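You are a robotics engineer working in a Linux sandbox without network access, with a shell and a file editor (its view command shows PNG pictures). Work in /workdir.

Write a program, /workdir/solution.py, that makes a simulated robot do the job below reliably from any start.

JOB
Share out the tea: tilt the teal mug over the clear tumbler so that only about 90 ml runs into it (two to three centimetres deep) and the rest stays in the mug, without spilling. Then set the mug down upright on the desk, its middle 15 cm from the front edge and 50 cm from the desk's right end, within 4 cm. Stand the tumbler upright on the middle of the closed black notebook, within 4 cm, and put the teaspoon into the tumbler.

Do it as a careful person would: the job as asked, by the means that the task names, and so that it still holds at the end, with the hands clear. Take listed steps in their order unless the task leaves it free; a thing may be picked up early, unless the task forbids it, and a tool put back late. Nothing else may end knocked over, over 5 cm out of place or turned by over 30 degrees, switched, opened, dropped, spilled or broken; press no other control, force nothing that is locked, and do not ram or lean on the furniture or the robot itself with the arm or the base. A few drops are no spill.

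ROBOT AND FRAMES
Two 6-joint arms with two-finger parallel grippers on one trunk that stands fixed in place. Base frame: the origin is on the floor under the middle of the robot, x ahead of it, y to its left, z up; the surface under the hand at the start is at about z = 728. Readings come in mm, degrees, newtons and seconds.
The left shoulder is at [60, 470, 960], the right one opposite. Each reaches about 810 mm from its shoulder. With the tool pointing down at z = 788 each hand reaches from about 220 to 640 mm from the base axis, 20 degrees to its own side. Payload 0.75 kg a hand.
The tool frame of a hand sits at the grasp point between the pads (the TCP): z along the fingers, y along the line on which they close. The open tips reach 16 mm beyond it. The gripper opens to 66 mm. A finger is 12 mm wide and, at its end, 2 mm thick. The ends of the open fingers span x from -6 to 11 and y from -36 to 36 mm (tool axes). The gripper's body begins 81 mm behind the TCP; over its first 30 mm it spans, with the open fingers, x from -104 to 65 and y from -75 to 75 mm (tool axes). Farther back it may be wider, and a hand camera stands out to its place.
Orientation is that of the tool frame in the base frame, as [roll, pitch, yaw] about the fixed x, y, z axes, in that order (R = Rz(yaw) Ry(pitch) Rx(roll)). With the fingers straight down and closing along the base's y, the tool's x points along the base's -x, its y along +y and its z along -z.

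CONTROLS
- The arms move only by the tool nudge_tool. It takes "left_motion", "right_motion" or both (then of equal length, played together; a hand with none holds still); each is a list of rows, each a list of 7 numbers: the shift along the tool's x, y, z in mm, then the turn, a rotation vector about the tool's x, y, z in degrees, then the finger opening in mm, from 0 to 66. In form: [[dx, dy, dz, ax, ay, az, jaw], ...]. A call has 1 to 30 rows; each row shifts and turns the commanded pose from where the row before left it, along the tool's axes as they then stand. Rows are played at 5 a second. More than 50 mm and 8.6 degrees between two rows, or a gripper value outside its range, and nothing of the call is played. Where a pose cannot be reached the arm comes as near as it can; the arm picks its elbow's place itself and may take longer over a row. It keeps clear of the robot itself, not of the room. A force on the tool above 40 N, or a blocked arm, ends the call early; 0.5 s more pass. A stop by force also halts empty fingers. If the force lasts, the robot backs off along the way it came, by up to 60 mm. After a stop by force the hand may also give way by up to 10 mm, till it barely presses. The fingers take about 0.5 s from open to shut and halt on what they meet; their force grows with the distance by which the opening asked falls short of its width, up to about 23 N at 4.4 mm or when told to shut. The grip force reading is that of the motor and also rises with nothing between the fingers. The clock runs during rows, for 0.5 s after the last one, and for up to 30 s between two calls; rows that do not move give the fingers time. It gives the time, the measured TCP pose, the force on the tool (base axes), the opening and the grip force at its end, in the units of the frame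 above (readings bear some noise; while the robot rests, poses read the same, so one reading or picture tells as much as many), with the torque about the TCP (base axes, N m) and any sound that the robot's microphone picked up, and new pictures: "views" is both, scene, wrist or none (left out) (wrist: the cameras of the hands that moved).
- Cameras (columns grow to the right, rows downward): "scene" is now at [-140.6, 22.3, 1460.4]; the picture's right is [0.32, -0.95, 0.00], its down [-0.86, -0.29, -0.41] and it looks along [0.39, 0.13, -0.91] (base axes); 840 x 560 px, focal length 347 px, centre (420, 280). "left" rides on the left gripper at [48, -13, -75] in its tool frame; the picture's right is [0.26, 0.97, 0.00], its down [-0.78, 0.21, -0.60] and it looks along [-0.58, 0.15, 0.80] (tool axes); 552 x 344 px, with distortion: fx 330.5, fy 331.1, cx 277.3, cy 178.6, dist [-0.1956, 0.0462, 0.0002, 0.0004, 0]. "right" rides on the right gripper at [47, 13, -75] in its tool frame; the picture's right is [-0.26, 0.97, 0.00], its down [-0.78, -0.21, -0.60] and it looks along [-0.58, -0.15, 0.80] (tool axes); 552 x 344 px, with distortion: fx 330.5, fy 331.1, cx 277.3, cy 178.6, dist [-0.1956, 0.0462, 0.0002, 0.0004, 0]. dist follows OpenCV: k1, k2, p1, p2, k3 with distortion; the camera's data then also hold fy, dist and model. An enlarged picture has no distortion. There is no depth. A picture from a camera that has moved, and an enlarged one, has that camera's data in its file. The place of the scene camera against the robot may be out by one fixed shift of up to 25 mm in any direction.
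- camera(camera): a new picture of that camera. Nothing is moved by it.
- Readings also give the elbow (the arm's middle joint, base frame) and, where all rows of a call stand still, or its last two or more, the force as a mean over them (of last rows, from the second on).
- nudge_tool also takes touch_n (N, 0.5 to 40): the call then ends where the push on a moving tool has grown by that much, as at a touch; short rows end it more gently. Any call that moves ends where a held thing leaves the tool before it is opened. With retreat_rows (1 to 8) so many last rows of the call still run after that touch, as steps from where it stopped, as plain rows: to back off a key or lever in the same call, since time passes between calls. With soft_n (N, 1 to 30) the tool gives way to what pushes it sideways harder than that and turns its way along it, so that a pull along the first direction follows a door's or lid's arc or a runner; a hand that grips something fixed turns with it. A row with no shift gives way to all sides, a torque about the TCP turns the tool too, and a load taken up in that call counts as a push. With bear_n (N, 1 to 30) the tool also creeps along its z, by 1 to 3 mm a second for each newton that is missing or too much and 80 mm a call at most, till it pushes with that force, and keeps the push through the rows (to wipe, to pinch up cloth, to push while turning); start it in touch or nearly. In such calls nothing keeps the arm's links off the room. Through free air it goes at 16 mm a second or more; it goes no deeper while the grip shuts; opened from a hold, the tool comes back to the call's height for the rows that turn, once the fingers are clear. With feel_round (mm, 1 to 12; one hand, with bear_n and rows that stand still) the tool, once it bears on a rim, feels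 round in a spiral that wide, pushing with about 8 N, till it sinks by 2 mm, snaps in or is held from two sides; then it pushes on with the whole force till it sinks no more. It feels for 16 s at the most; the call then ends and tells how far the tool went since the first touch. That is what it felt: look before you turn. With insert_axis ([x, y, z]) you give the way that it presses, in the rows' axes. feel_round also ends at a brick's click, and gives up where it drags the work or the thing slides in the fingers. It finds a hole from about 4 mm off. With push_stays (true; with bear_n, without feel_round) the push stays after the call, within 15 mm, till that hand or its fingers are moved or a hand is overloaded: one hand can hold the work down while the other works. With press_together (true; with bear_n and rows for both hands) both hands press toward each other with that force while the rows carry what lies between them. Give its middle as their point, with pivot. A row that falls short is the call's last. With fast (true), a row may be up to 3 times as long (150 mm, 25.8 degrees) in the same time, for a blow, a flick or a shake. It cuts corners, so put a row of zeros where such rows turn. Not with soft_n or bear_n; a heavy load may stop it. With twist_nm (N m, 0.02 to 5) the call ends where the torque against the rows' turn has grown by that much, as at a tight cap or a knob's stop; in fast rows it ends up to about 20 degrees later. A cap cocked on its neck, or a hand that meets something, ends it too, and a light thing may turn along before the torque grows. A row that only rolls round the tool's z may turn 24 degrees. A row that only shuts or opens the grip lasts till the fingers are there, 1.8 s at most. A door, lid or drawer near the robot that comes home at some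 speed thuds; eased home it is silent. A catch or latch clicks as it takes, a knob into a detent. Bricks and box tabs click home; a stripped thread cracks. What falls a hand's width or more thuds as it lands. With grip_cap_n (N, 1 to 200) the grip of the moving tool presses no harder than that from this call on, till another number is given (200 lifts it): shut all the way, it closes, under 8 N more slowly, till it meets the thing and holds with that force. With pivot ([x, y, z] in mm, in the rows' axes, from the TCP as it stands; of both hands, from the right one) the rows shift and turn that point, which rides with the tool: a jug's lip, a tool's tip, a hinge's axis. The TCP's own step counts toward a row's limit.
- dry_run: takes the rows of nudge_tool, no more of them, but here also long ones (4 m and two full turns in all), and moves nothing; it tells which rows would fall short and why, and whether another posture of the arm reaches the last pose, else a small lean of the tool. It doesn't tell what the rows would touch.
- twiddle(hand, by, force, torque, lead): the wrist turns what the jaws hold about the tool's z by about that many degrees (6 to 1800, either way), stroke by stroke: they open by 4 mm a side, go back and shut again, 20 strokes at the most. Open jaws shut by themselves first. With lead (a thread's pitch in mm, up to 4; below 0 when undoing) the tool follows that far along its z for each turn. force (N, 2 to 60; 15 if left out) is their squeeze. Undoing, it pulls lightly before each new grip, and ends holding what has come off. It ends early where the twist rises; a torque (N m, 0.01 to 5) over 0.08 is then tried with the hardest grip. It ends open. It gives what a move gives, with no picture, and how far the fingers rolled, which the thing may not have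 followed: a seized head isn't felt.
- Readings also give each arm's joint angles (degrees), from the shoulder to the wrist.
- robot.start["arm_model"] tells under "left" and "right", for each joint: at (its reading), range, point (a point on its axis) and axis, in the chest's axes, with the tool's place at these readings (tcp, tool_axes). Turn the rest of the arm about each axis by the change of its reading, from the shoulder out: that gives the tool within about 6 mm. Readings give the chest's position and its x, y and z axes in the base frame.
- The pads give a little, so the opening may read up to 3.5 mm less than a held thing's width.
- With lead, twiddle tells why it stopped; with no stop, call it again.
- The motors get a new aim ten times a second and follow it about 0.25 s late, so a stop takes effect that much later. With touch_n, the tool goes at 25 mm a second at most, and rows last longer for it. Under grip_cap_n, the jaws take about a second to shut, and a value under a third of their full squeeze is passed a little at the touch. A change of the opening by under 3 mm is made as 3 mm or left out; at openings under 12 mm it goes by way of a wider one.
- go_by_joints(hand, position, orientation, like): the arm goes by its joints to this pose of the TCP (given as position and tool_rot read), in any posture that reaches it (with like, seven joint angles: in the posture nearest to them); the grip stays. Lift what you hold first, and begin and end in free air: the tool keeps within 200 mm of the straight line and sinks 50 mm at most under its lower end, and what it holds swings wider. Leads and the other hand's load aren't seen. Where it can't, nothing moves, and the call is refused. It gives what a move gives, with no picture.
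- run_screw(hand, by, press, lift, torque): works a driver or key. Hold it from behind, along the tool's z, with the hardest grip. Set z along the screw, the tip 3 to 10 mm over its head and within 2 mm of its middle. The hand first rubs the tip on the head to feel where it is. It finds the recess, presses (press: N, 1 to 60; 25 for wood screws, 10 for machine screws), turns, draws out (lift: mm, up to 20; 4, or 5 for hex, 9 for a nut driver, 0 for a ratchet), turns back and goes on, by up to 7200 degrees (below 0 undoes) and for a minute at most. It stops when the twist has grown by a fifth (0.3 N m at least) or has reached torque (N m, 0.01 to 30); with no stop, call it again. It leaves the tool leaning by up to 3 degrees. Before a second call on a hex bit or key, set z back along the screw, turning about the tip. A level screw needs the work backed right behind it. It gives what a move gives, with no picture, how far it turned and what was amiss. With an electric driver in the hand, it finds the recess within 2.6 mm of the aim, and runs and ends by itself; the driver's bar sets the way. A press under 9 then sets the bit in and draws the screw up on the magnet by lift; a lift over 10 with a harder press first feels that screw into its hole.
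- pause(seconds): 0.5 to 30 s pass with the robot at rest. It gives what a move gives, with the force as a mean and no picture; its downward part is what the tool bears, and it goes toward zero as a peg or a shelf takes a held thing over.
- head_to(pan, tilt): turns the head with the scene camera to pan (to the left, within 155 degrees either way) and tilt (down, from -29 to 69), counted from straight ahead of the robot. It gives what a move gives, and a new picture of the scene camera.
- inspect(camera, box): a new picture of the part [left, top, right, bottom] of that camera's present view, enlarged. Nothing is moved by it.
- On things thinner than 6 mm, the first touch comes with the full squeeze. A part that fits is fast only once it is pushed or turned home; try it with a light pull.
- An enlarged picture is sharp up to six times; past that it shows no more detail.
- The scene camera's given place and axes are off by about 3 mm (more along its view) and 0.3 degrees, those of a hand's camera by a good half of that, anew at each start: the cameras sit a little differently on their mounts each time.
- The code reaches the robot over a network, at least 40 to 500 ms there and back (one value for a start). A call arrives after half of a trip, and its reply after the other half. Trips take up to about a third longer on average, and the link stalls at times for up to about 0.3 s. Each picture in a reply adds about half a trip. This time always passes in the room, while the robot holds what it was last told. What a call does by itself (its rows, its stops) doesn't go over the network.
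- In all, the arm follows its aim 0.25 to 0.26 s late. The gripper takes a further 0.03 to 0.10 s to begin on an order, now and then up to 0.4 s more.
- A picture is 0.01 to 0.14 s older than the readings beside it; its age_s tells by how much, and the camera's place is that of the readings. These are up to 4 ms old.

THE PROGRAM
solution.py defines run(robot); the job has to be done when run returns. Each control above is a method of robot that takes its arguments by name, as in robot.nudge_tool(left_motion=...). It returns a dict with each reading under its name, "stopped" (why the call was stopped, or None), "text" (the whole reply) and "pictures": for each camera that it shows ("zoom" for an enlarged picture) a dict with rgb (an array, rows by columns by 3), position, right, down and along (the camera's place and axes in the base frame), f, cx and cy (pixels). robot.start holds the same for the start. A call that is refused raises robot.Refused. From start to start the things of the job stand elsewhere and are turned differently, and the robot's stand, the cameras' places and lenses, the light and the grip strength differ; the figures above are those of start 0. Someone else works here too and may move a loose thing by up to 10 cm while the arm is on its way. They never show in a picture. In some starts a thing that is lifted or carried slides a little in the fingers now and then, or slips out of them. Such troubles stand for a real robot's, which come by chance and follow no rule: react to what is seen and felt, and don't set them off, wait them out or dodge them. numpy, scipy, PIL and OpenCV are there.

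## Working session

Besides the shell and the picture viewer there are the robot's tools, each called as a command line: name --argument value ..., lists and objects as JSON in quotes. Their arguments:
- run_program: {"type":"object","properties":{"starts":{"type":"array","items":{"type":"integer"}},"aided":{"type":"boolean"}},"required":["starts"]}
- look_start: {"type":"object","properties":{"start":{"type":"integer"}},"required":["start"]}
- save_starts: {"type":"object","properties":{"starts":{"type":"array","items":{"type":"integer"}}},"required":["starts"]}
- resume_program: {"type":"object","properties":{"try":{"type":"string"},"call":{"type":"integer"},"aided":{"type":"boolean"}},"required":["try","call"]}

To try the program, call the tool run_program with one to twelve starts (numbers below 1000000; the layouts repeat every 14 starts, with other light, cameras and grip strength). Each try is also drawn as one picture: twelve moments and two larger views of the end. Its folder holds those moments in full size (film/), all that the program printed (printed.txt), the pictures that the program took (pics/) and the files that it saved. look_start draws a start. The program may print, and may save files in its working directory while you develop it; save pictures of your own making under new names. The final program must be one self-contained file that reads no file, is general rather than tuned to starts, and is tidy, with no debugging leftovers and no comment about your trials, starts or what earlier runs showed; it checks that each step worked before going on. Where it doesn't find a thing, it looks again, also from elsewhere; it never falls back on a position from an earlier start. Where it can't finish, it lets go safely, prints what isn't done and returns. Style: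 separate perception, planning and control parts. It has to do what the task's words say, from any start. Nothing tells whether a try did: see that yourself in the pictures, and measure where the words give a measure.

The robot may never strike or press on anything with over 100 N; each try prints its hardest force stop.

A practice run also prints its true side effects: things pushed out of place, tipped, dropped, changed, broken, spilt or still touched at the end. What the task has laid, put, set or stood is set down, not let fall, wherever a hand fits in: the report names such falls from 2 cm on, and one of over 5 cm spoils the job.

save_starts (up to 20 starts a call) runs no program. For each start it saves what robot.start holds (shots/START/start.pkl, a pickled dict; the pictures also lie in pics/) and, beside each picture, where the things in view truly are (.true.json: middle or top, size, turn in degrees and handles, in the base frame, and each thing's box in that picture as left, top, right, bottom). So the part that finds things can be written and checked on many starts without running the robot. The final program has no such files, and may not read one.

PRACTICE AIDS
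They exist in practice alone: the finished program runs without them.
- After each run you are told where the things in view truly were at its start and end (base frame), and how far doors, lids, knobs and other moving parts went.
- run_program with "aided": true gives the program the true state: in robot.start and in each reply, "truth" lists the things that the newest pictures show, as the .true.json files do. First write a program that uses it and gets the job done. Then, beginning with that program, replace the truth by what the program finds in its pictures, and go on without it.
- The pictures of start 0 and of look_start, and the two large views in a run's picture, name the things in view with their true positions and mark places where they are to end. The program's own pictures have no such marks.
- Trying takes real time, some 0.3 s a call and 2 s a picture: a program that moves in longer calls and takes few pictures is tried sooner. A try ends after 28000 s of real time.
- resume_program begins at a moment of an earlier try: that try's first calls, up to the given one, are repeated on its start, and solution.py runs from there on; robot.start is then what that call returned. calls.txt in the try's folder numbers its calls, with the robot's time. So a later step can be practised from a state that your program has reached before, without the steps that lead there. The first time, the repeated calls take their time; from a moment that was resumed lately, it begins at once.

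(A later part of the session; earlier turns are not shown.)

```bash
cd /workdir/dev; sed -i 's/    r, g, b = np.moveaxis(view.rgb, -1, 0)\n    mask = (view.teal/XX/' src/c_things.py; sed -i '47s/r, g, b/_, g, b/' src/c_things.py; sed -n 47p src/c_things.py; python build.py x; python -c "import ast;ast.parse(open('/workdir/solution.py').read())"; cat src/a_head.py src/e_arm.py
```

```text
    _, g, b = np.moveaxis(view.rgb, -1, 0)
1682 lines
"""Share out the tea: pour 90 ml from the mug into the tumbler, set the mug down at its
place, stand the tumbler on the notebook and put the teaspoon into it.

Lengths are in millimetres, angles in degrees, volumes in millilitres, places in the base frame.
"""
from collections import Counter, namedtuple
from contextlib import suppress
from functools import cached_property
from itertools import product

import cv2
import numpy as np
from scipy.spatial.transform import Rotation

# The job
SHARE = 90.0
MUG_FROM_FRONT, MUG_FROM_END = 150.0, 500.0

# The desk and the black platform that carries the arms
DESK = 728.0
PLATFORM_TOP, PLATFORM_FRONT, PLATFORM_SIDE = 833.0, 179.0, 600.0

# The things
MUG_HEIGHT, MUG_RADIUS, MUG_BORE, MUG_DEPTH, HANDLE_REACH = 96.0, 38.4, 34.3, 87.0, 77.0
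TUMBLER_HEIGHT, TUMBLER_RADIUS, TUMBLER_FOOT, TUMBLER_BORE, TUMBLER_DEPTH = 90.7, 38.6, 36.0, 33.3, 77.7
MUG_SECTION, TUMBLER_SECTION = np.pi * MUG_BORE ** 2 / 1000, np.pi * TUMBLER_BORE ** 2 / 1000
NOTEBOOK_LENGTH, NOTEBOOK_WIDTH, NOTEBOOK_THICKNESS = 210.0, 155.0, 13.0
SPOON_LENGTH = 140.0

# A finger: its tip beyond the tool's origin, its middle along the tool's x, the slant of its edges
FINGER_TIP, FINGER_MIDDLE, FINGER_TAPER = 16.0, 2.5, 15.0


# ======================================================================================
# Geometry
# ======================================================================================

UP = np.array([0.0, 0.0, 1.0])
Pose = namedtuple("Pose", "position axes")


def unit(v):
    v = np.asarray(v, float)
    return v / np.linalg.norm(v, axis=-1, keepdims=True)


def heading(degrees):
    """Level unit vector(s) at an angle from the base's x."""
    a = np.radians(degrees)
    return np.stack([np.cos(a), np.sin(a), np.zeros_like(a)], -1)


def bearing(v):
    return float(np.degrees(np.arctan2(v[1], v[0])))


def wrap(degrees):
    return (degrees + 180.0) % 360.0 - 180.0


def turn(vector):
    """Rotation matrix of a rotation vector."""
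    return Rotation.from_rotvec(vector, degrees=True).as_matrix()


def turn_vector(matrix):
    return Rotation.from_matrix(matrix).as_rotvec(degrees=True)


def turn_onto(a, b):
    """The least rotation that takes unit vector a to b."""
    normal = np.cross(a, b)
    return turn(unit(normal + 1e-12) * np.degrees(np.arctan2(np.linalg.norm(normal), a @ b)))


def tilt_of(axis):
    return float(np.degrees(np.arccos(np.clip(axis[2], -1, 1))))


def at_height(point, z):
    return np.array([point[0], point[1], z], float)


def gap(a, b):
    """Level distance between two points."""
    return float(np.hypot(a[0] - b[0], a[1] - b[1]))


def circle(centre, axis, radius, count=90):
    """Points of a circle and their outward directions."""
    outward = heading(np.linspace(0, 360, count, endpoint=False)) @ turn_onto(UP, axis).T
    return centre + radius * outward, outward


# ======================================================================================
# Control: arms and head
# ======================================================================================

class Mishap(Exception):
    """A step went wrong in a way that a fresh look and a new try may mend."""


class Stall(Mishap):
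    """The stretched arm was stopped by the friction of its own joints."""


def required(value, complaint):
    if value is None:
        raise Mishap(complaint)
    return value


def first_of(finds):
    return next((find for find in finds if find is not None), None)


class Arm:
    """Moves one arm through postures, making up for the sag and the friction of its joints."""

    FRICTION = np.array([0.15, 1.0, 0.4, 0.2, 0.15, 0.15])
    MIRROR = {"left": np.array([-1, 1, 1, -1, 1, -1]), "right": np.ones(6)}
    MOST_ROWS = 30

    def __init__(self, robot, side):
        self.robot, self.side = robot, side
        self._read(robot.start)
        self._rebase()
        self.sag = np.zeros(6)
        self.opening = float(np.clip(self.width, 0, 66))

    def _read(self, reply):
        self.joints = np.delete(reply[f"{self.side}_joint angles"], 2) * self.MIRROR[self.side]
        self.tool = Pose(np.array(reply[f"{self.side}_position"], float),
                         Rotation.from_euler("xyz", reply[f"{self.side}_tool_rot"], degrees=True).as_matrix())
        self.width, self.support = reply[f"{self.side}_width"], reply[f"{self.side}_force"][2]

    def _rebase(self):
        self.wanted, self.command, self.slack = self.joints, self.joints, np.zeros(6)

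    def follow(self, postures, pressing=False):
        """Plays one posture per row. Unless the hand is pressing on something, its sag is learned."""
        rows, last = [], tool_pose(self.side, self.command)
        wanted, slack, command = self.wanted, self.slack, self.command
        for posture in postures:
            slack = np.clip(slack + (posture - wanted) / 0.15, -1, 1)
            wanted, command = posture, posture + self.sag + self.FRICTION * slack
            command[2] = max(command[2], ELBOW_SET + 5)
            pose = tool_pose(self.side, command)
            step = compose(invert(last), pose)
            rows.append([*step.position.tolist(), *turn_vector(step.axes).tolist(), self.opening])
            last = pose
        try:
            reply = self.robot.nudge_tool(**{f"{self.side}_motion": rows})
        except self.robot.Refused as refusal:
            raise Mishap(f"the {self.side} arm refused a move: {refusal}") from refusal
        self._read(reply)
        self.wanted, self.slack, self.command = wanted, slack, command
        if reply["stopped"]:
            self._rebase()
            stalled = "force" in reply["stopped"] and self.joints[2] < STRETCHED + 7
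            raise (Stall if stalled else Mishap)(f"the {self.side} arm was {reply['stopped'].split(';')[0]}")
        if not pressing:
            self.sag = np.clip(command - self.joints - self.FRICTION * slack, -5, 5)
            self.wanted = self.joints

    def _glide(self, path, pace):
        tools = [tool_pose(self.side, joints) for joints in path]
        steps = [max(np.linalg.norm(b.position - a.position) / pace, angle_between(a, b) / 5.5, change / 8, 1e-6)
                 for a, b, change in zip(tools, tools[1:], np.abs(np.diff(path, axis=0)).max(1))]
        progress = np.r_[0, np.cumsum(steps)]
        calls = int(np.ceil(1.5 * progress[-1] / (self.MOST_ROWS - 2)))
        t = np.linspace(0, 1, int(1.5 * progress[-1] / calls) + 2)[1:]
        for call in range(calls):
            marks = (call + np.r_[t * t * (3 - 2 * t), 1]) * progress[-1] / calls
            self.follow(np.stack([np.interp(marks, progress, angles) for angles in path.T], 1))

    def move(self, path, pace=30.0):
        """Goes along a path of postures, easing in and out, at most pace millimetres a row."""
        for _ in range(5):
            try:
                return self._glide(path, pace)
            except Stall:
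                passed = min(np.linalg.norm(path - self.joints, axis=1).argmin() + 1, len(path) - 1)
                path = np.vstack([self.joints, path[passed:]])
        raise Mishap(f"the {self.side} arm cannot get on")

    def go(self, posture, room):
        self.move(swing(self.side, self.joints, required(posture, "a place is out of reach"), room), pace=32)

    def reach(self, tool, pace=15.0, within=3.0):
        """Goes straight to a tool pose and makes good what is left of the way."""
        for _ in range(3):
            if np.linalg.norm(tool.position - self.tool.position) < within and angle_between(tool, self.tool) < 1.5:
                break
            self.move(required(straight(self.side, self.joints, tool), "a place is out of reach"), pace)

    def rise(self, height, pace=15.0):
        """Goes straight up as much of a height as the arm can."""
        paths = (straight(self.side, self.joints, moved(self.tool, share * height * UP)) for share in (1, 0.7, 0.4))
        self.move(required(first_of(paths), "the arm cannot rise"), pace)

    def touch_down(self, most, support):
        """Lowers the hand in small steps until it falls behind its aim and this force bears it, then lets it rest."""
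        start, usual = tool_pose(self.side, self.joints), 0.0
        for depth in np.arange(3.0, most + 7, 3.0):
            posture = required(joints_for(self.side, moved(start, -depth * UP), self.joints), "a place is out of reach")
            self.follow([(self.wanted + posture) / 2, posture], pressing=True)
            behind = self.tool.position[2] - (start.position[2] - depth) - usual
            if behind > 3.2 and self.support > support:
                self.wanted, self.slack = self.joints, -0.5 * self.slack
                self.follow([self.wanted] * 2, pressing=True)
                return
            usual += 0.1 * behind
        raise Mishap("the hand met nothing where it should have")

    def set_fingers(self, opening, pressing=False):
        self.opening = opening
        self.follow([self.wanted] * 3, pressing)

    def look(self):
        """A picture from the hand's camera, with the fingers blocked out."""
        view = View(self.robot.camera(camera=self.side)["pictures"][self.side])
        for sign in (-1, 1):
            finger = (FINGER + [0, self.width / 2, 0]) * [1, sign, 1]
            view.blocked |= view.silhouette(self.tool.position + finger @ self.tool.axes.T)
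        return view


class Head:
    """The scene camera, with its place corrected by the platform that it sees."""

    def __init__(self, robot):
        self.robot = robot
        self.shift = self.whole = self.position = self.offset = None

    def turn(self, pan=0.0, tilt=66.0):
        picture = self.robot.head_to(pan=pan, tilt=tilt)["pictures"]["scene"]
        if self.shift is None:
            self.shift = required(camera_shift(View(picture)), "the platform's edges are not to be seen")
        shift = camera_shift(View(picture), self.shift, (20, 20, 0.5))
        self.whole = View(picture, self.shift if shift is None else shift)
        self.position = self.whole.position
        self.offset = self.position - picture["position"]
        return self.whole

    def zoom(self, place, span=0.0):
        """An enlarged picture of a place, at least a span wide."""
        size = np.array([self.whole.width, self.whole.height])
        half = np.array([3, 2]) * np.clip(round(span * self.whole.scale(place) / 6), 24, size[1] // 4)
        centre = np.clip(self.whole.project(place).round(), half, size - half)
        box = [int(edge) for edge in (*(centre - half), *(centre + half))]
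        return View(self.robot.inspect(camera="scene", box=box)["pictures"]["zoom"], self.offset)
```

run_program --starts '[107,105,100,101,102,103]'

```text
start 107: the program ran to its end; ended at 939 s after 326 calls; force stops 0; side effects: none; picture: runs/023_start107/film.png
truly, at the start (base frame, mm): mug middle [297.0, -211.0, 775.0], turned 41.0 degrees; tumbler middle [433.0, -158.0, 774.0], turned 177.0 degrees; desk front top [378.0, -95.0, 728.0], turned -135.0 degrees; notebook middle [483.0, 35.0, 734.0], turned 38.0 degrees; teaspoon middle [639.0, 270.0, 735.0], turned 128.0 degrees; monitor power button middle [535.0, -415.0, 868.0], slid to -0.0 (shut 0.0, open 2.0); memory card middle [444.0, -257.0, 729.0], turned -123.0 degrees
truly, at the end (base frame, mm): mug middle [273.0, -219.0, 775.0], turned 55.0 degrees; tumbler middle [481.0, 46.0, 787.0], turned -168.0 degrees; desk front top [378.0, -95.0, 728.0], turned -135.0 degrees; notebook middle [483.0, 35.0, 734.0], turned 38.0 degrees; teaspoon middle [656.0, 283.0, 735.0], turned 125.0 degrees; monitor mix knob middle [420.0, -550.0, 848.0], turned to 135.0 degrees (shut 0.0, open 270.0); input two release tab middle [453.0, -527.0, 857.0], turned to -0.0 degrees (shut 0.0, open 30.0); input two gain knob middle [436.0, -539.0, 849.0], turned to 0.0 degrees (shut 0.0, open 270.0); main volume knob middle [362.0, -590.0, 842.0], turned to 45.0 degrees (shut 0.0, open 270.0); headphone volume knob middle [338.0, -607.0, 849.0], turned to 0.0 degrees (shut 0.0, open 270.0); input one gain knob middle [471.0, -514.0, 849.0], turned to 0.0 degrees (shut 0.0, open 270.0); input one release tab middle [489.0, -503.0, 857.0], turned to -0.0 degrees (shut 0.0, open 30.0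); headphone plug middle [344.0, -615.0, 822.0], turned -145.0 degrees; monitor power button middle [535.0, -415.0, 868.0], slid to -0.0 (shut 0.0, open 2.0); right mouse button middle [396.0, -481.0, 762.0], slid to -0.0 (shut 0.0, open 1.0); scroll wheel middle [409.0, -473.0, 760.0], turned to 0.0 degrees (shut 0.0, open 360.0)
truly, parts that move: monitor power button slides from 0 (shut) to 2 (open) mm: -0 at the start, -0 to -0 on the way, -0 at the end; monitor mix knob turns from 0 (shut) to 270 (open) degrees: 135 at the start, 135 to 135 on the way, 135 at the end; input two gain knob turns from 0 (shut) to 270 (open) degrees: 0 at the start, 0 to 0 on the way, 0 at the end; main volume knob turns from 0 (shut) to 270 (open) degrees: 45 at the start, 45 to 45 on the way, 45 at the end; headphone volume knob turns from 0 (shut) to 270 (open) degrees: 0 at the start, 0 to 0 on the way, 0 at the end; right mouse button slides from 0 (shut) to 1 (open) mm: -0 at the start, -0 to -0 on the way, -0 at the end; left mouse button slides from 0 (shut) to 1 (open) mm: -0 at the start, -0 to -0 on the way, -0 at the end; input one gain knob turns from 0 (shut) to 270 (open) degrees: 0 at the start, 0 to 0 on the way, 0 at the end
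The tumbler holds 90 ml.
While putting the teaspoon into the tumbler: the fingers closed to 2 mm on the teaspoon.
While putting the teaspoon into the tumbler: no hand can move the teaspoon as it needs to.
While putting the teaspoon into the tumbler: no hand can move the teaspoon as it needs to.
While putting the teaspoon into the tumbler: no hand can move the teaspoon as it needs to.
While putting the teaspoon into the tumbler: no hand can move the teaspoon as it needs to.
While putting the teaspoon into the tumbler: the teaspoon is not to be found.
While putting the teaspoon into the tumbler: no hand can move the teaspoon as it needs to.
While putting the teaspoon into the tumbler: no hand can move the teaspoon as it needs to.
While putting the teaspoon into the tumbler: the teaspoon is not to be found.
While putting the teaspoon into the tumbler: no hand can move the teaspoon as it needs to.
While putting the teaspoon into the tumbler: no hand can move the teaspoon as it needs to.
While putting the teaspoon into the tumbler: no hand can move the teaspoon as it needs to.
While putting the teaspoon into the tumbler: no hand can move the teaspoon as it needs to.
While putting the teaspoon into the tumbler: no hand can move the teaspoon as it needs to.
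While putting the teaspoon into the tumbler: no hand can move the teaspoon as it needs to.
Not done: putting the teaspoon into the tumbler

start 105: the program ran to its end; ended at 243 s after 137 calls; force stops 0; side effects: none; picture: runs/023_start105/film.png
truly, at the start (base frame, mm): mug middle [301.0, -261.0, 775.0], turned 163.0 degrees; tumbler middle [352.0, -41.0, 774.0], turned -109.0 degrees; desk front top [285.0, -100.0, 728.0], turned -90.0 degrees; notebook middle [269.0, 124.0, 734.0], turned -86.0 degrees; teaspoon middle [351.0, 269.0, 735.0], turned -7.0 degrees; monitor power button middle [621.0, -215.0, 868.0], slid to -0.0 (shut 0.0, open 2.0); memory card middle [446.0, -168.0, 729.0], turned -78.0 degrees; enter key middle [484.0, -109.0, 736.0], slid to -0.0 (shut 0.0, open 2.0); keypad point key middle [484.0, -92.0, 736.0], slid to -0.0 (shut 0.0, open 2.0); keypad equals key middle [503.0, -109.0, 738.0], slid to -0.0 (shut 0.0, open 2.0); keypad three key middle [503.0, -91.0, 738.0], slid to -0.0 (shut 0.0, open 2.0); usb stick middle [529.0, -172.0, 732.0], turned -105.0 degrees; keypad plus key middle [521.0, -109.0, 739.0], slid to -0.0 (shut 0.0, open 2.0); keypad zero key middle [483.0, -65.0, 736.0], slid to -0.0 (shut 0.0, open 2.0); keypad two key middle [502.0, -74.0, 738.0], slid to -0.0 (shut 0.0, open 2.0); keypad six key middle [521.0, -91.0, 739.0], slid to -0.0 (shut 0.0, open 2.0)
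truly, at the end (base frame, mm): mug middle [294.0, -278.0, 775.0], turned -159.0 degrees; tumbler middle [274.0, 120.0, 787.0], turned -104.0 degrees; desk front top [285.0, -100.0, 728.0], turned -90.0 degrees; notebook middle [269.0, 124.0, 734.0], turned -86.0 degrees; teaspoon middle [263.0, 114.0, 808.0], turned 27.0 degrees; microfibre cloth middle [329.0, 694.0, 731.0], its own corners [[163.0, 864.0, 731.0], [161.0, 540.0, 732.0], [484.0, 532.0, 731.0], [486.0, 855.0, 733.0]], 100% lying open; condenser microphone middle [500.0, -530.0, 738.0], turned 87.0 degrees; headphone volume knob middle [618.0, -490.0, 849.0], turned to 0.0 degrees (shut 0.0, open 270.0); main volume knob middle [623.0, -461.0, 842.0], turned to 45.0 degrees (shut 0.0, open 270.0); monitor mix knob middle [636.0, -392.0, 848.0], turned to 135.0 degrees (shut 0.0, open 270.0); headphone plug middle [628.0, -492.0, 822.0], turned -100.0 degrees; input two gain knob middle [639.0, -373.0, 849.0], turned to 0.0 degrees (shut 0.0, open 270.0); wireless mouse middle [545.0, -338.0, 752.0], turned -104.0 degrees; input two release tab middle [643.0, -352.0, 857.0], turned to -0.0 degrees (shut 0.0, open 30.0); right mouse button middle [570.0, -360.0, 762.0], slid to -0.0 (shut 0.0, open 1.0); mouse pad middle [530.0, -346.0, 729.0], turned -98.0 degrees
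truly, parts that move: monitor power button slides from 0 (shut) to 2 (open) mm: -0 at the start, -0 to -0 on the way, -0 at the end; enter key slides from 0 (shut) to 2 (open) mm: -0 at the start, -0 to -0 on the way, -0 at the end; keypad point key slides from 0 (shut) to 2 (open) mm: -0 at the start, -0 to -0 on the way, -0 at the end; keypad equals key slides from 0 (shut) to 2 (open) mm: -0 at the start, -0 to -0 on the way, -0 at the end; keypad three key slides from 0 (shut) to 2 (open) mm: -0 at the start, -0 to -0 on the way, -0 at the end; keypad plus key slides from 0 (shut) to 2 (open) mm: -0 at the start, -0 to -0 on the way, -0 at the end; keypad zero key slides from 0 (shut) to 2 (open) mm: -0 at the start, -0 to -0 on the way, -0 at the end; keypad two key slides from 0 (shut) to 2 (open) mm: -0 at the start, -0 to -0 on the way, -0 at the end
The tumbler holds 85 ml.
The job is done.

start 100: the program ran to its end; ended at 246 s after 139 calls; force stops 0; side effects: none; picture: runs/023_start100/film.png
truly, at the start (base frame, mm): mug middle [302.0, -214.0, 775.0], turned 112.0 degrees; tumbler middle [307.0, -40.0, 774.0], turned 133.0 degrees; desk front top [335.0, -100.0, 728.0], turned -90.0 degrees; notebook middle [383.0, 137.0, 734.0], turned -100.0 degrees; teaspoon middle [364.0, 315.0, 735.0], turned 103.0 degrees; memory card middle [496.0, -168.0, 729.0], turned -78.0 degrees; monitor power button middle [671.0, -215.0, 868.0], slid to -0.0 (shut 0.0, open 2.0); enter key middle [534.0, -110.0, 736.0], slid to -0.0 (shut 0.0, open 2.0); keypad point key middle [534.0, -92.0, 736.0], slid to -0.0 (shut 0.0, open 2.0); keypad equals key middle [553.0, -109.0, 738.0], slid to -0.0 (shut 0.0, open 2.0); usb stick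 middle [579.0, -172.0, 732.0], turned -105.0 degrees; keypad three key middle [552.0, -92.0, 738.0], slid to -0.0 (shut 0.0, open 2.0); keypad zero key middle [533.0, -66.0, 736.0], slid to -0.0 (shut 0.0, open 2.0); keypad plus key middle [571.0, -109.0, 739.0], slid to -0.0 (shut 0.0, open 2.0); keypad two key middle [552.0, -74.0, 738.0], slid to -0.0 (shut 0.0, open 2.0); keypad six key middle [571.0, -91.0, 739.0], slid to -0.0 (shut 0.0, open 2.0)
truly, at the end (base frame, mm): mug middle [353.0, -272.0, 775.0], turned -168.0 degrees; tumbler middle [379.0, 139.0, 787.0], turned 134.0 degrees; desk front top [335.0, -100.0, 728.0], turned -90.0 degrees; notebook middle [383.0, 137.0, 734.0], turned -100.0 degrees; teaspoon middle [369.0, 130.0, 809.0], turned 39.0 degrees; microfibre cloth middle [379.0, 694.0, 731.0], its own corners [[214.0, 864.0, 731.0], [212.0, 540.0, 732.0], [535.0, 532.0, 731.0], [537.0, 855.0, 733.0]], 100% lying open; condenser microphone middle [550.0, -530.0, 738.0], turned 87.0 degrees; headphone volume knob middle [668.0, -490.0, 849.0], turned to 0.0 degrees (shut 0.0, open 270.0); main volume knob middle [673.0, -461.0, 842.0], turned to 45.0 degrees (shut 0.0, open 270.0); wireless mouse middle [595.0, -338.0, 752.0], turned -104.0 degrees; mouse pad middle [580.0, -346.0, 729.0], turned -98.0 degrees; headphone plug middle [678.0, -492.0, 822.0], turned -100.0 degrees; right mouse button middle [619.0, -360.0, 762.0], slid to -0.0 (shut 0.0, open 1.0); monitor mix knob middle [686.0, -392.0, 848.0], turned to 135.0 degrees (shut 0.0, open 270.0)
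truly, parts that move: monitor power button slides from 0 (shut) to 2 (open) mm: -0 at the start, -0 to -0 on the way, -0 at the end; enter key slides from 0 (shut) to 2 (open) mm: -0 at the start, -0 to -0 on the way, -0 at the end; keypad point key slides from 0 (shut) to 2 (open) mm: -0 at the start, -0 to -0 on the way, -0 at the end; keypad equals key slides from 0 (shut) to 2 (open) mm: -0 at the start, -0 to -0 on the way, -0 at the end; keypad three key slides from 0 (shut) to 2 (open) mm: -0 at the start, -0 to -0 on the way, -0 at the end; keypad zero key slides from 0 (shut) to 2 (open) mm: -0 at the start, -0 to -0 on the way, -0 at the end; keypad plus key slides from 0 (shut) to 2 (open) mm: -0 at the start, -0 to -0 on the way, -0 at the end; keypad two key slides from 0 (shut) to 2 (open) mm: -0 at the start, -0 to -0 on the way, -0 at the end
The tumbler holds 96 ml.
The job is done.

start 101: the program ran to its end; ended at 309 s after 176 calls; force stops 0; side effects: none; picture: runs/023_start101/film.png
truly, at the start (base frame, mm): mug middle [407.0, -176.0, 775.0], turned 176.0 degrees; tumbler middle [445.0, -37.0, 774.0], turned 7.0 degrees; desk front top [385.0, -100.0, 728.0], turned -90.0 degrees; notebook middle [378.0, 135.0, 734.0], turned 93.0 degrees; teaspoon middle [452.0, 296.0, 735.0], turned -56.0 degrees; memory card middle [546.0, -168.0, 729.0], turned -78.0 degrees; altgr key middle [580.0, 74.0, 736.0], slid to -0.0 (shut 0.0, open 2.0); space bar middle [579.0, 143.0, 736.0], slid to -0.0 (shut 0.0, open 2.0); menu key middle [581.0, 50.0, 736.0], slid to -0.0 (shut 0.0, open 2.0); right ctrl key middle [581.0, 27.0, 736.0], slid to -0.0 (shut 0.0, open 2.0); comma key middle [599.0, 100.0, 738.0], slid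 to -0.0 (shut 0.0, open 2.0); m key middle [598.0, 117.0, 738.0], slid to -0.0 (shut 0.0, open 2.0); point key middle [599.0, 82.0, 738.0], slid to -0.0 (shut 0.0, open 2.0); n key middle [598.0, 135.0, 738.0], slid to -0.0 (shut 0.0, open 2.0); slash key middle [599.0, 64.0, 738.0], slid to -0.0 (shut 0.0, open 2.0); enter key middle [584.0, -109.0, 736.0], slid to -0.0 (shut 0.0, open 2.0)
truly, at the end (base frame, mm): mug middle [420.0, -265.0, 775.0], turned 40.0 degrees; tumbler middle [380.0, 133.0, 787.0], turned 1.0 degrees; desk front top [385.0, -100.0, 728.0], turned -90.0 degrees; notebook middle [378.0, 135.0, 734.0], turned 93.0 degrees; teaspoon middle [372.0, 123.0, 808.0], turned 52.0 degrees; microfibre cloth middle [429.0, 694.0, 731.0], its own corners [[263.0, 864.0, 731.0], [261.0, 540.0, 732.0], [584.0, 532.0, 731.0], [586.0, 855.0, 733.0]], 100% lying open; condenser microphone middle [600.0, -530.0, 738.0], turned 87.0 degrees
truly, parts that move: altgr key slides from 0 (shut) to 2 (open) mm: -0 at the start, -0 to -0 on the way, -0 at the end; space bar slides from 0 (shut) to 2 (open) mm: -0 at the start, -0 to -0 on the way, -0 at the end; menu key slides from 0 (shut) to 2 (open) mm: -0 at the start, -0 to -0 on the way, -0 at the end; right ctrl key slides from 0 (shut) to 2 (open) mm: -0 at the start, -0 to -0 on the way, -0 at the end; comma key slides from 0 (shut) to 2 (open) mm: -0 at the start, -0 to -0 on the way, -0 at the end; m key slides from 0 (shut) to 2 (open) mm: -0 at the start, -0 to -0 on the way, -0 at the end; point key slides from 0 (shut) to 2 (open) mm: -0 at the start, -0 to -0 on the way, -0 at the end; n key slides from 0 (shut) to 2 (open) mm: -0 at the start, -0 to -0 on the way, -0 at the end
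The tumbler holds 97 ml.
The job is done.

start 102: the program ran to its end; ended at 346 s after 187 calls; force stops 0; side effects: none; picture: runs/023_start102/film.png
truly, at the start (base frame, mm): mug middle [366.0, -262.0, 775.0], turned -95.0 degrees; tumbler middle [286.0, -134.0, 774.0], turned 113.0 degrees; desk front top [335.0, -100.0, 728.0], turned -90.0 degrees; notebook middle [387.0, 112.0, 734.0], turned -180.0 degrees; teaspoon middle [308.0, 350.0, 735.0], turned -27.0 degrees; monitor power button middle [671.0, -215.0, 868.0], slid to -0.0 (shut 0.0, open 2.0); memory card middle [496.0, -168.0, 729.0], turned -78.0 degrees; input one release tab middle [701.0, -310.0, 857.0], turned to -0.0 degrees (shut 0.0, open 30.0); input two release tab middle [693.0, -352.0, 857.0], turned to -0.0 degrees (shut 0.0, open 30.0); input one gain knob middle [696.0, -330.0, 849.0], turned to 0.0 degrees (shut 0.0, open 270.0); wireless mouse middle [595.0, -338.0, 752.0], turned -104.0 degrees; input two gain knob middle [689.0, -373.0, 849.0], turned to 0.0 degrees (shut 0.0, open 270.0); monitor mix knob middle [686.0, -392.0, 848.0], turned to 135.0 degrees (shut 0.0, open 270.0); enter key middle [534.0, -109.0, 736.0], slid to -0.0 (shut 0.0, open 2.0); left mouse button middle [627.0, -330.0, 762.0], slid to -0.0 (shut 0.0, open 1.0); usb stick middle [579.0, -172.0, 732.0], turned -105.0 degrees
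truly, at the end (base frame, mm): mug middle [366.0, -277.0, 775.0], turned -3.0 degrees; tumbler middle [389.0, 109.0, 787.0], turned 119.0 degrees; desk front top [335.0, -100.0, 728.0], turned -90.0 degrees; notebook middle [387.0, 112.0, 734.0], turned -180.0 degrees; teaspoon middle [379.0, 100.0, 808.0], turned 49.0 degrees; microfibre cloth middle [379.0, 694.0, 731.0], its own corners [[213.0, 864.0, 731.0], [211.0, 540.0, 732.0], [534.0, 532.0, 731.0], [536.0, 855.0, 733.0]], 100% lying open; condenser microphone middle [550.0, -530.0, 738.0], turned 87.0 degrees; headphone volume knob middle [668.0, -490.0, 849.0], turned to 0.0 degrees (shut 0.0, open 270.0); wireless mouse middle [595.0, -338.0, 752.0], turned -104.0 degrees; main volume knob middle [673.0, -461.0, 842.0], turned to 45.0 degrees (shut 0.0, open 270.0); mouse pad middle [580.0, -346.0, 729.0], turned -98.0 degrees; floppy disk middle [595.0, 605.0, 730.0], turned -84.0 degrees; right mouse button middle [620.0, -360.0, 762.0], slid to -0.0 (shut 0.0, open 1.0); headphone plug middle [678.0, -492.0, 822.0], turned -100.0 degrees
truly, parts that move: monitor power button slides from 0 (shut) to 2 (open) mm: -0 at the start, -0 to -0 on the way, -0 at the end; input one release tab turns from 0 (shut) to 30 (open) degrees: -0 at the start, -0 to -0 on the way, -0 at the end; input two release tab turns from 0 (shut) to 30 (open) degrees: -0 at the start, -0 to -0 on the way, -0 at the end; input one gain knob turns from 0 (shut) to 270 (open) degrees: 0 at the start, 0 to 0 on the way, 0 at the end; input two gain knob turns from 0 (shut) to 270 (open) degrees: 0 at the start, 0 to 0 on the way, 0 at the end; monitor mix knob turns from 0 (shut) to 270 (open) degrees: 135 at the start, 135 to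 135 on the way, 135 at the end; enter key slides from 0 (shut) to 2 (open) mm: -0 at the start, -0 to -0 on the way, -0 at the end; left mouse button slides from 0 (shut) to 1 (open) mm: -0 at the start, -0 to -0 on the way, -0 at the end
While sharing the tea: the tea in the mug is not to be seen.
While sharing the tea: the tea in the mug is not to be seen.
While sharing the tea: the tea in the mug is not to be seen.
While sharing the tea: the tea in the mug is not to be seen.
While sharing the tea: the tea in the mug is not to be seen.
The tumbler holds 101 ml.
The job is done.

start 103: the program ran to its end; ended at 330 s after 157 calls; force stops 0; side effects: none; picture: runs/023_start103/film.png
truly, at the start (base frame, mm): mug middle [446.0, -212.0, 775.0], turned 86.0 degrees; tumbler middle [338.0, -93.0, 774.0], turned -162.0 degrees; desk front top [385.0, -100.0, 728.0], turned -90.0 degrees; notebook middle [360.0, 96.0, 734.0], turned -82.0 degrees; teaspoon middle [289.0, 328.0, 735.0], turned -66.0 degrees; menu key middle [581.0, 50.0, 736.0], slid to -0.0 (shut 0.0, open 2.0); altgr key middle [580.0, 73.0, 736.0], slid to -0.0 (shut 0.0, open 2.0); right ctrl key middle [581.0, 27.0, 736.0], slid to -0.0 (shut 0.0, open 2.0); left key middle [582.0, 1.0, 736.0], slid to -0.0 (shut 0.0, open 2.0); down key middle [582.0, -16.0, 736.0], slid to -0.0 (shut 0.0, open 2.0); space bar middle [579.0, 143.0, 736.0], slid to -0.0 (shut 0.0, open 2.0); slash key middle [599.0, 64.0, 738.0], slid to -0.0 (shut 0.0, open 2.0); point key middle [599.0, 82.0, 738.0], slid to -0.0 (shut 0.0, open 2.0); right shift key middle [600.0, 36.0, 738.0], slid to -0.0 (shut 0.0, open 2.0); right key middle [583.0, -34.0, 736.0], slid to -0.0 (shut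 0.0, open 2.0); comma key middle [599.0, 99.0, 738.0], slid to -0.0 (shut 0.0, open 2.0)
truly, at the end (base frame, mm): mug middle [396.0, -270.0, 775.0], turned -179.0 degrees; tumbler middle [364.0, 94.0, 787.0], turned -154.0 degrees; desk front top [385.0, -100.0, 728.0], turned -90.0 degrees; notebook middle [360.0, 96.0, 734.0], turned -82.0 degrees; teaspoon middle [356.0, 84.0, 808.0], turned 38.0 degrees; microfibre cloth middle [429.0, 694.0, 731.0], its own corners [[264.0, 864.0, 731.0], [262.0, 540.0, 732.0], [585.0, 532.0, 731.0], [587.0, 855.0, 733.0]], 100% lying open; condenser microphone middle [600.0, -530.0, 738.0], turned 87.0 degrees
truly, parts that move: menu key slides from 0 (shut) to 2 (open) mm: -0 at the start, -0 to -0 on the way, -0 at the end; altgr key slides from 0 (shut) to 2 (open) mm: -0 at the start, -0 to -0 on the way, -0 at the end; right ctrl key slides from 0 (shut) to 2 (open) mm: -0 at the start, -0 to -0 on the way, -0 at the end; left key slides from 0 (shut) to 2 (open) mm: -0 at the start, -0 to -0 on the way, -0 at the end; down key slides from 0 (shut) to 2 (open) mm: -0 at the start, -0 to -0 on the way, -0 at the end; space bar slides from 0 (shut) to 2 (open) mm: -0 at the start, -0 to -0 on the way, -0 at the end; slash key slides from 0 (shut) to 2 (open) mm: -0 at the start, -0 to -0 on the way, -0 at the end; point key slides from 0 (shut) to 2 (open) mm: -0 at the start, -0 to -0 on the way, -0 at the end
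The tumbler holds 59 ml.
The tumbler holds 91 ml.
The job is done.
```

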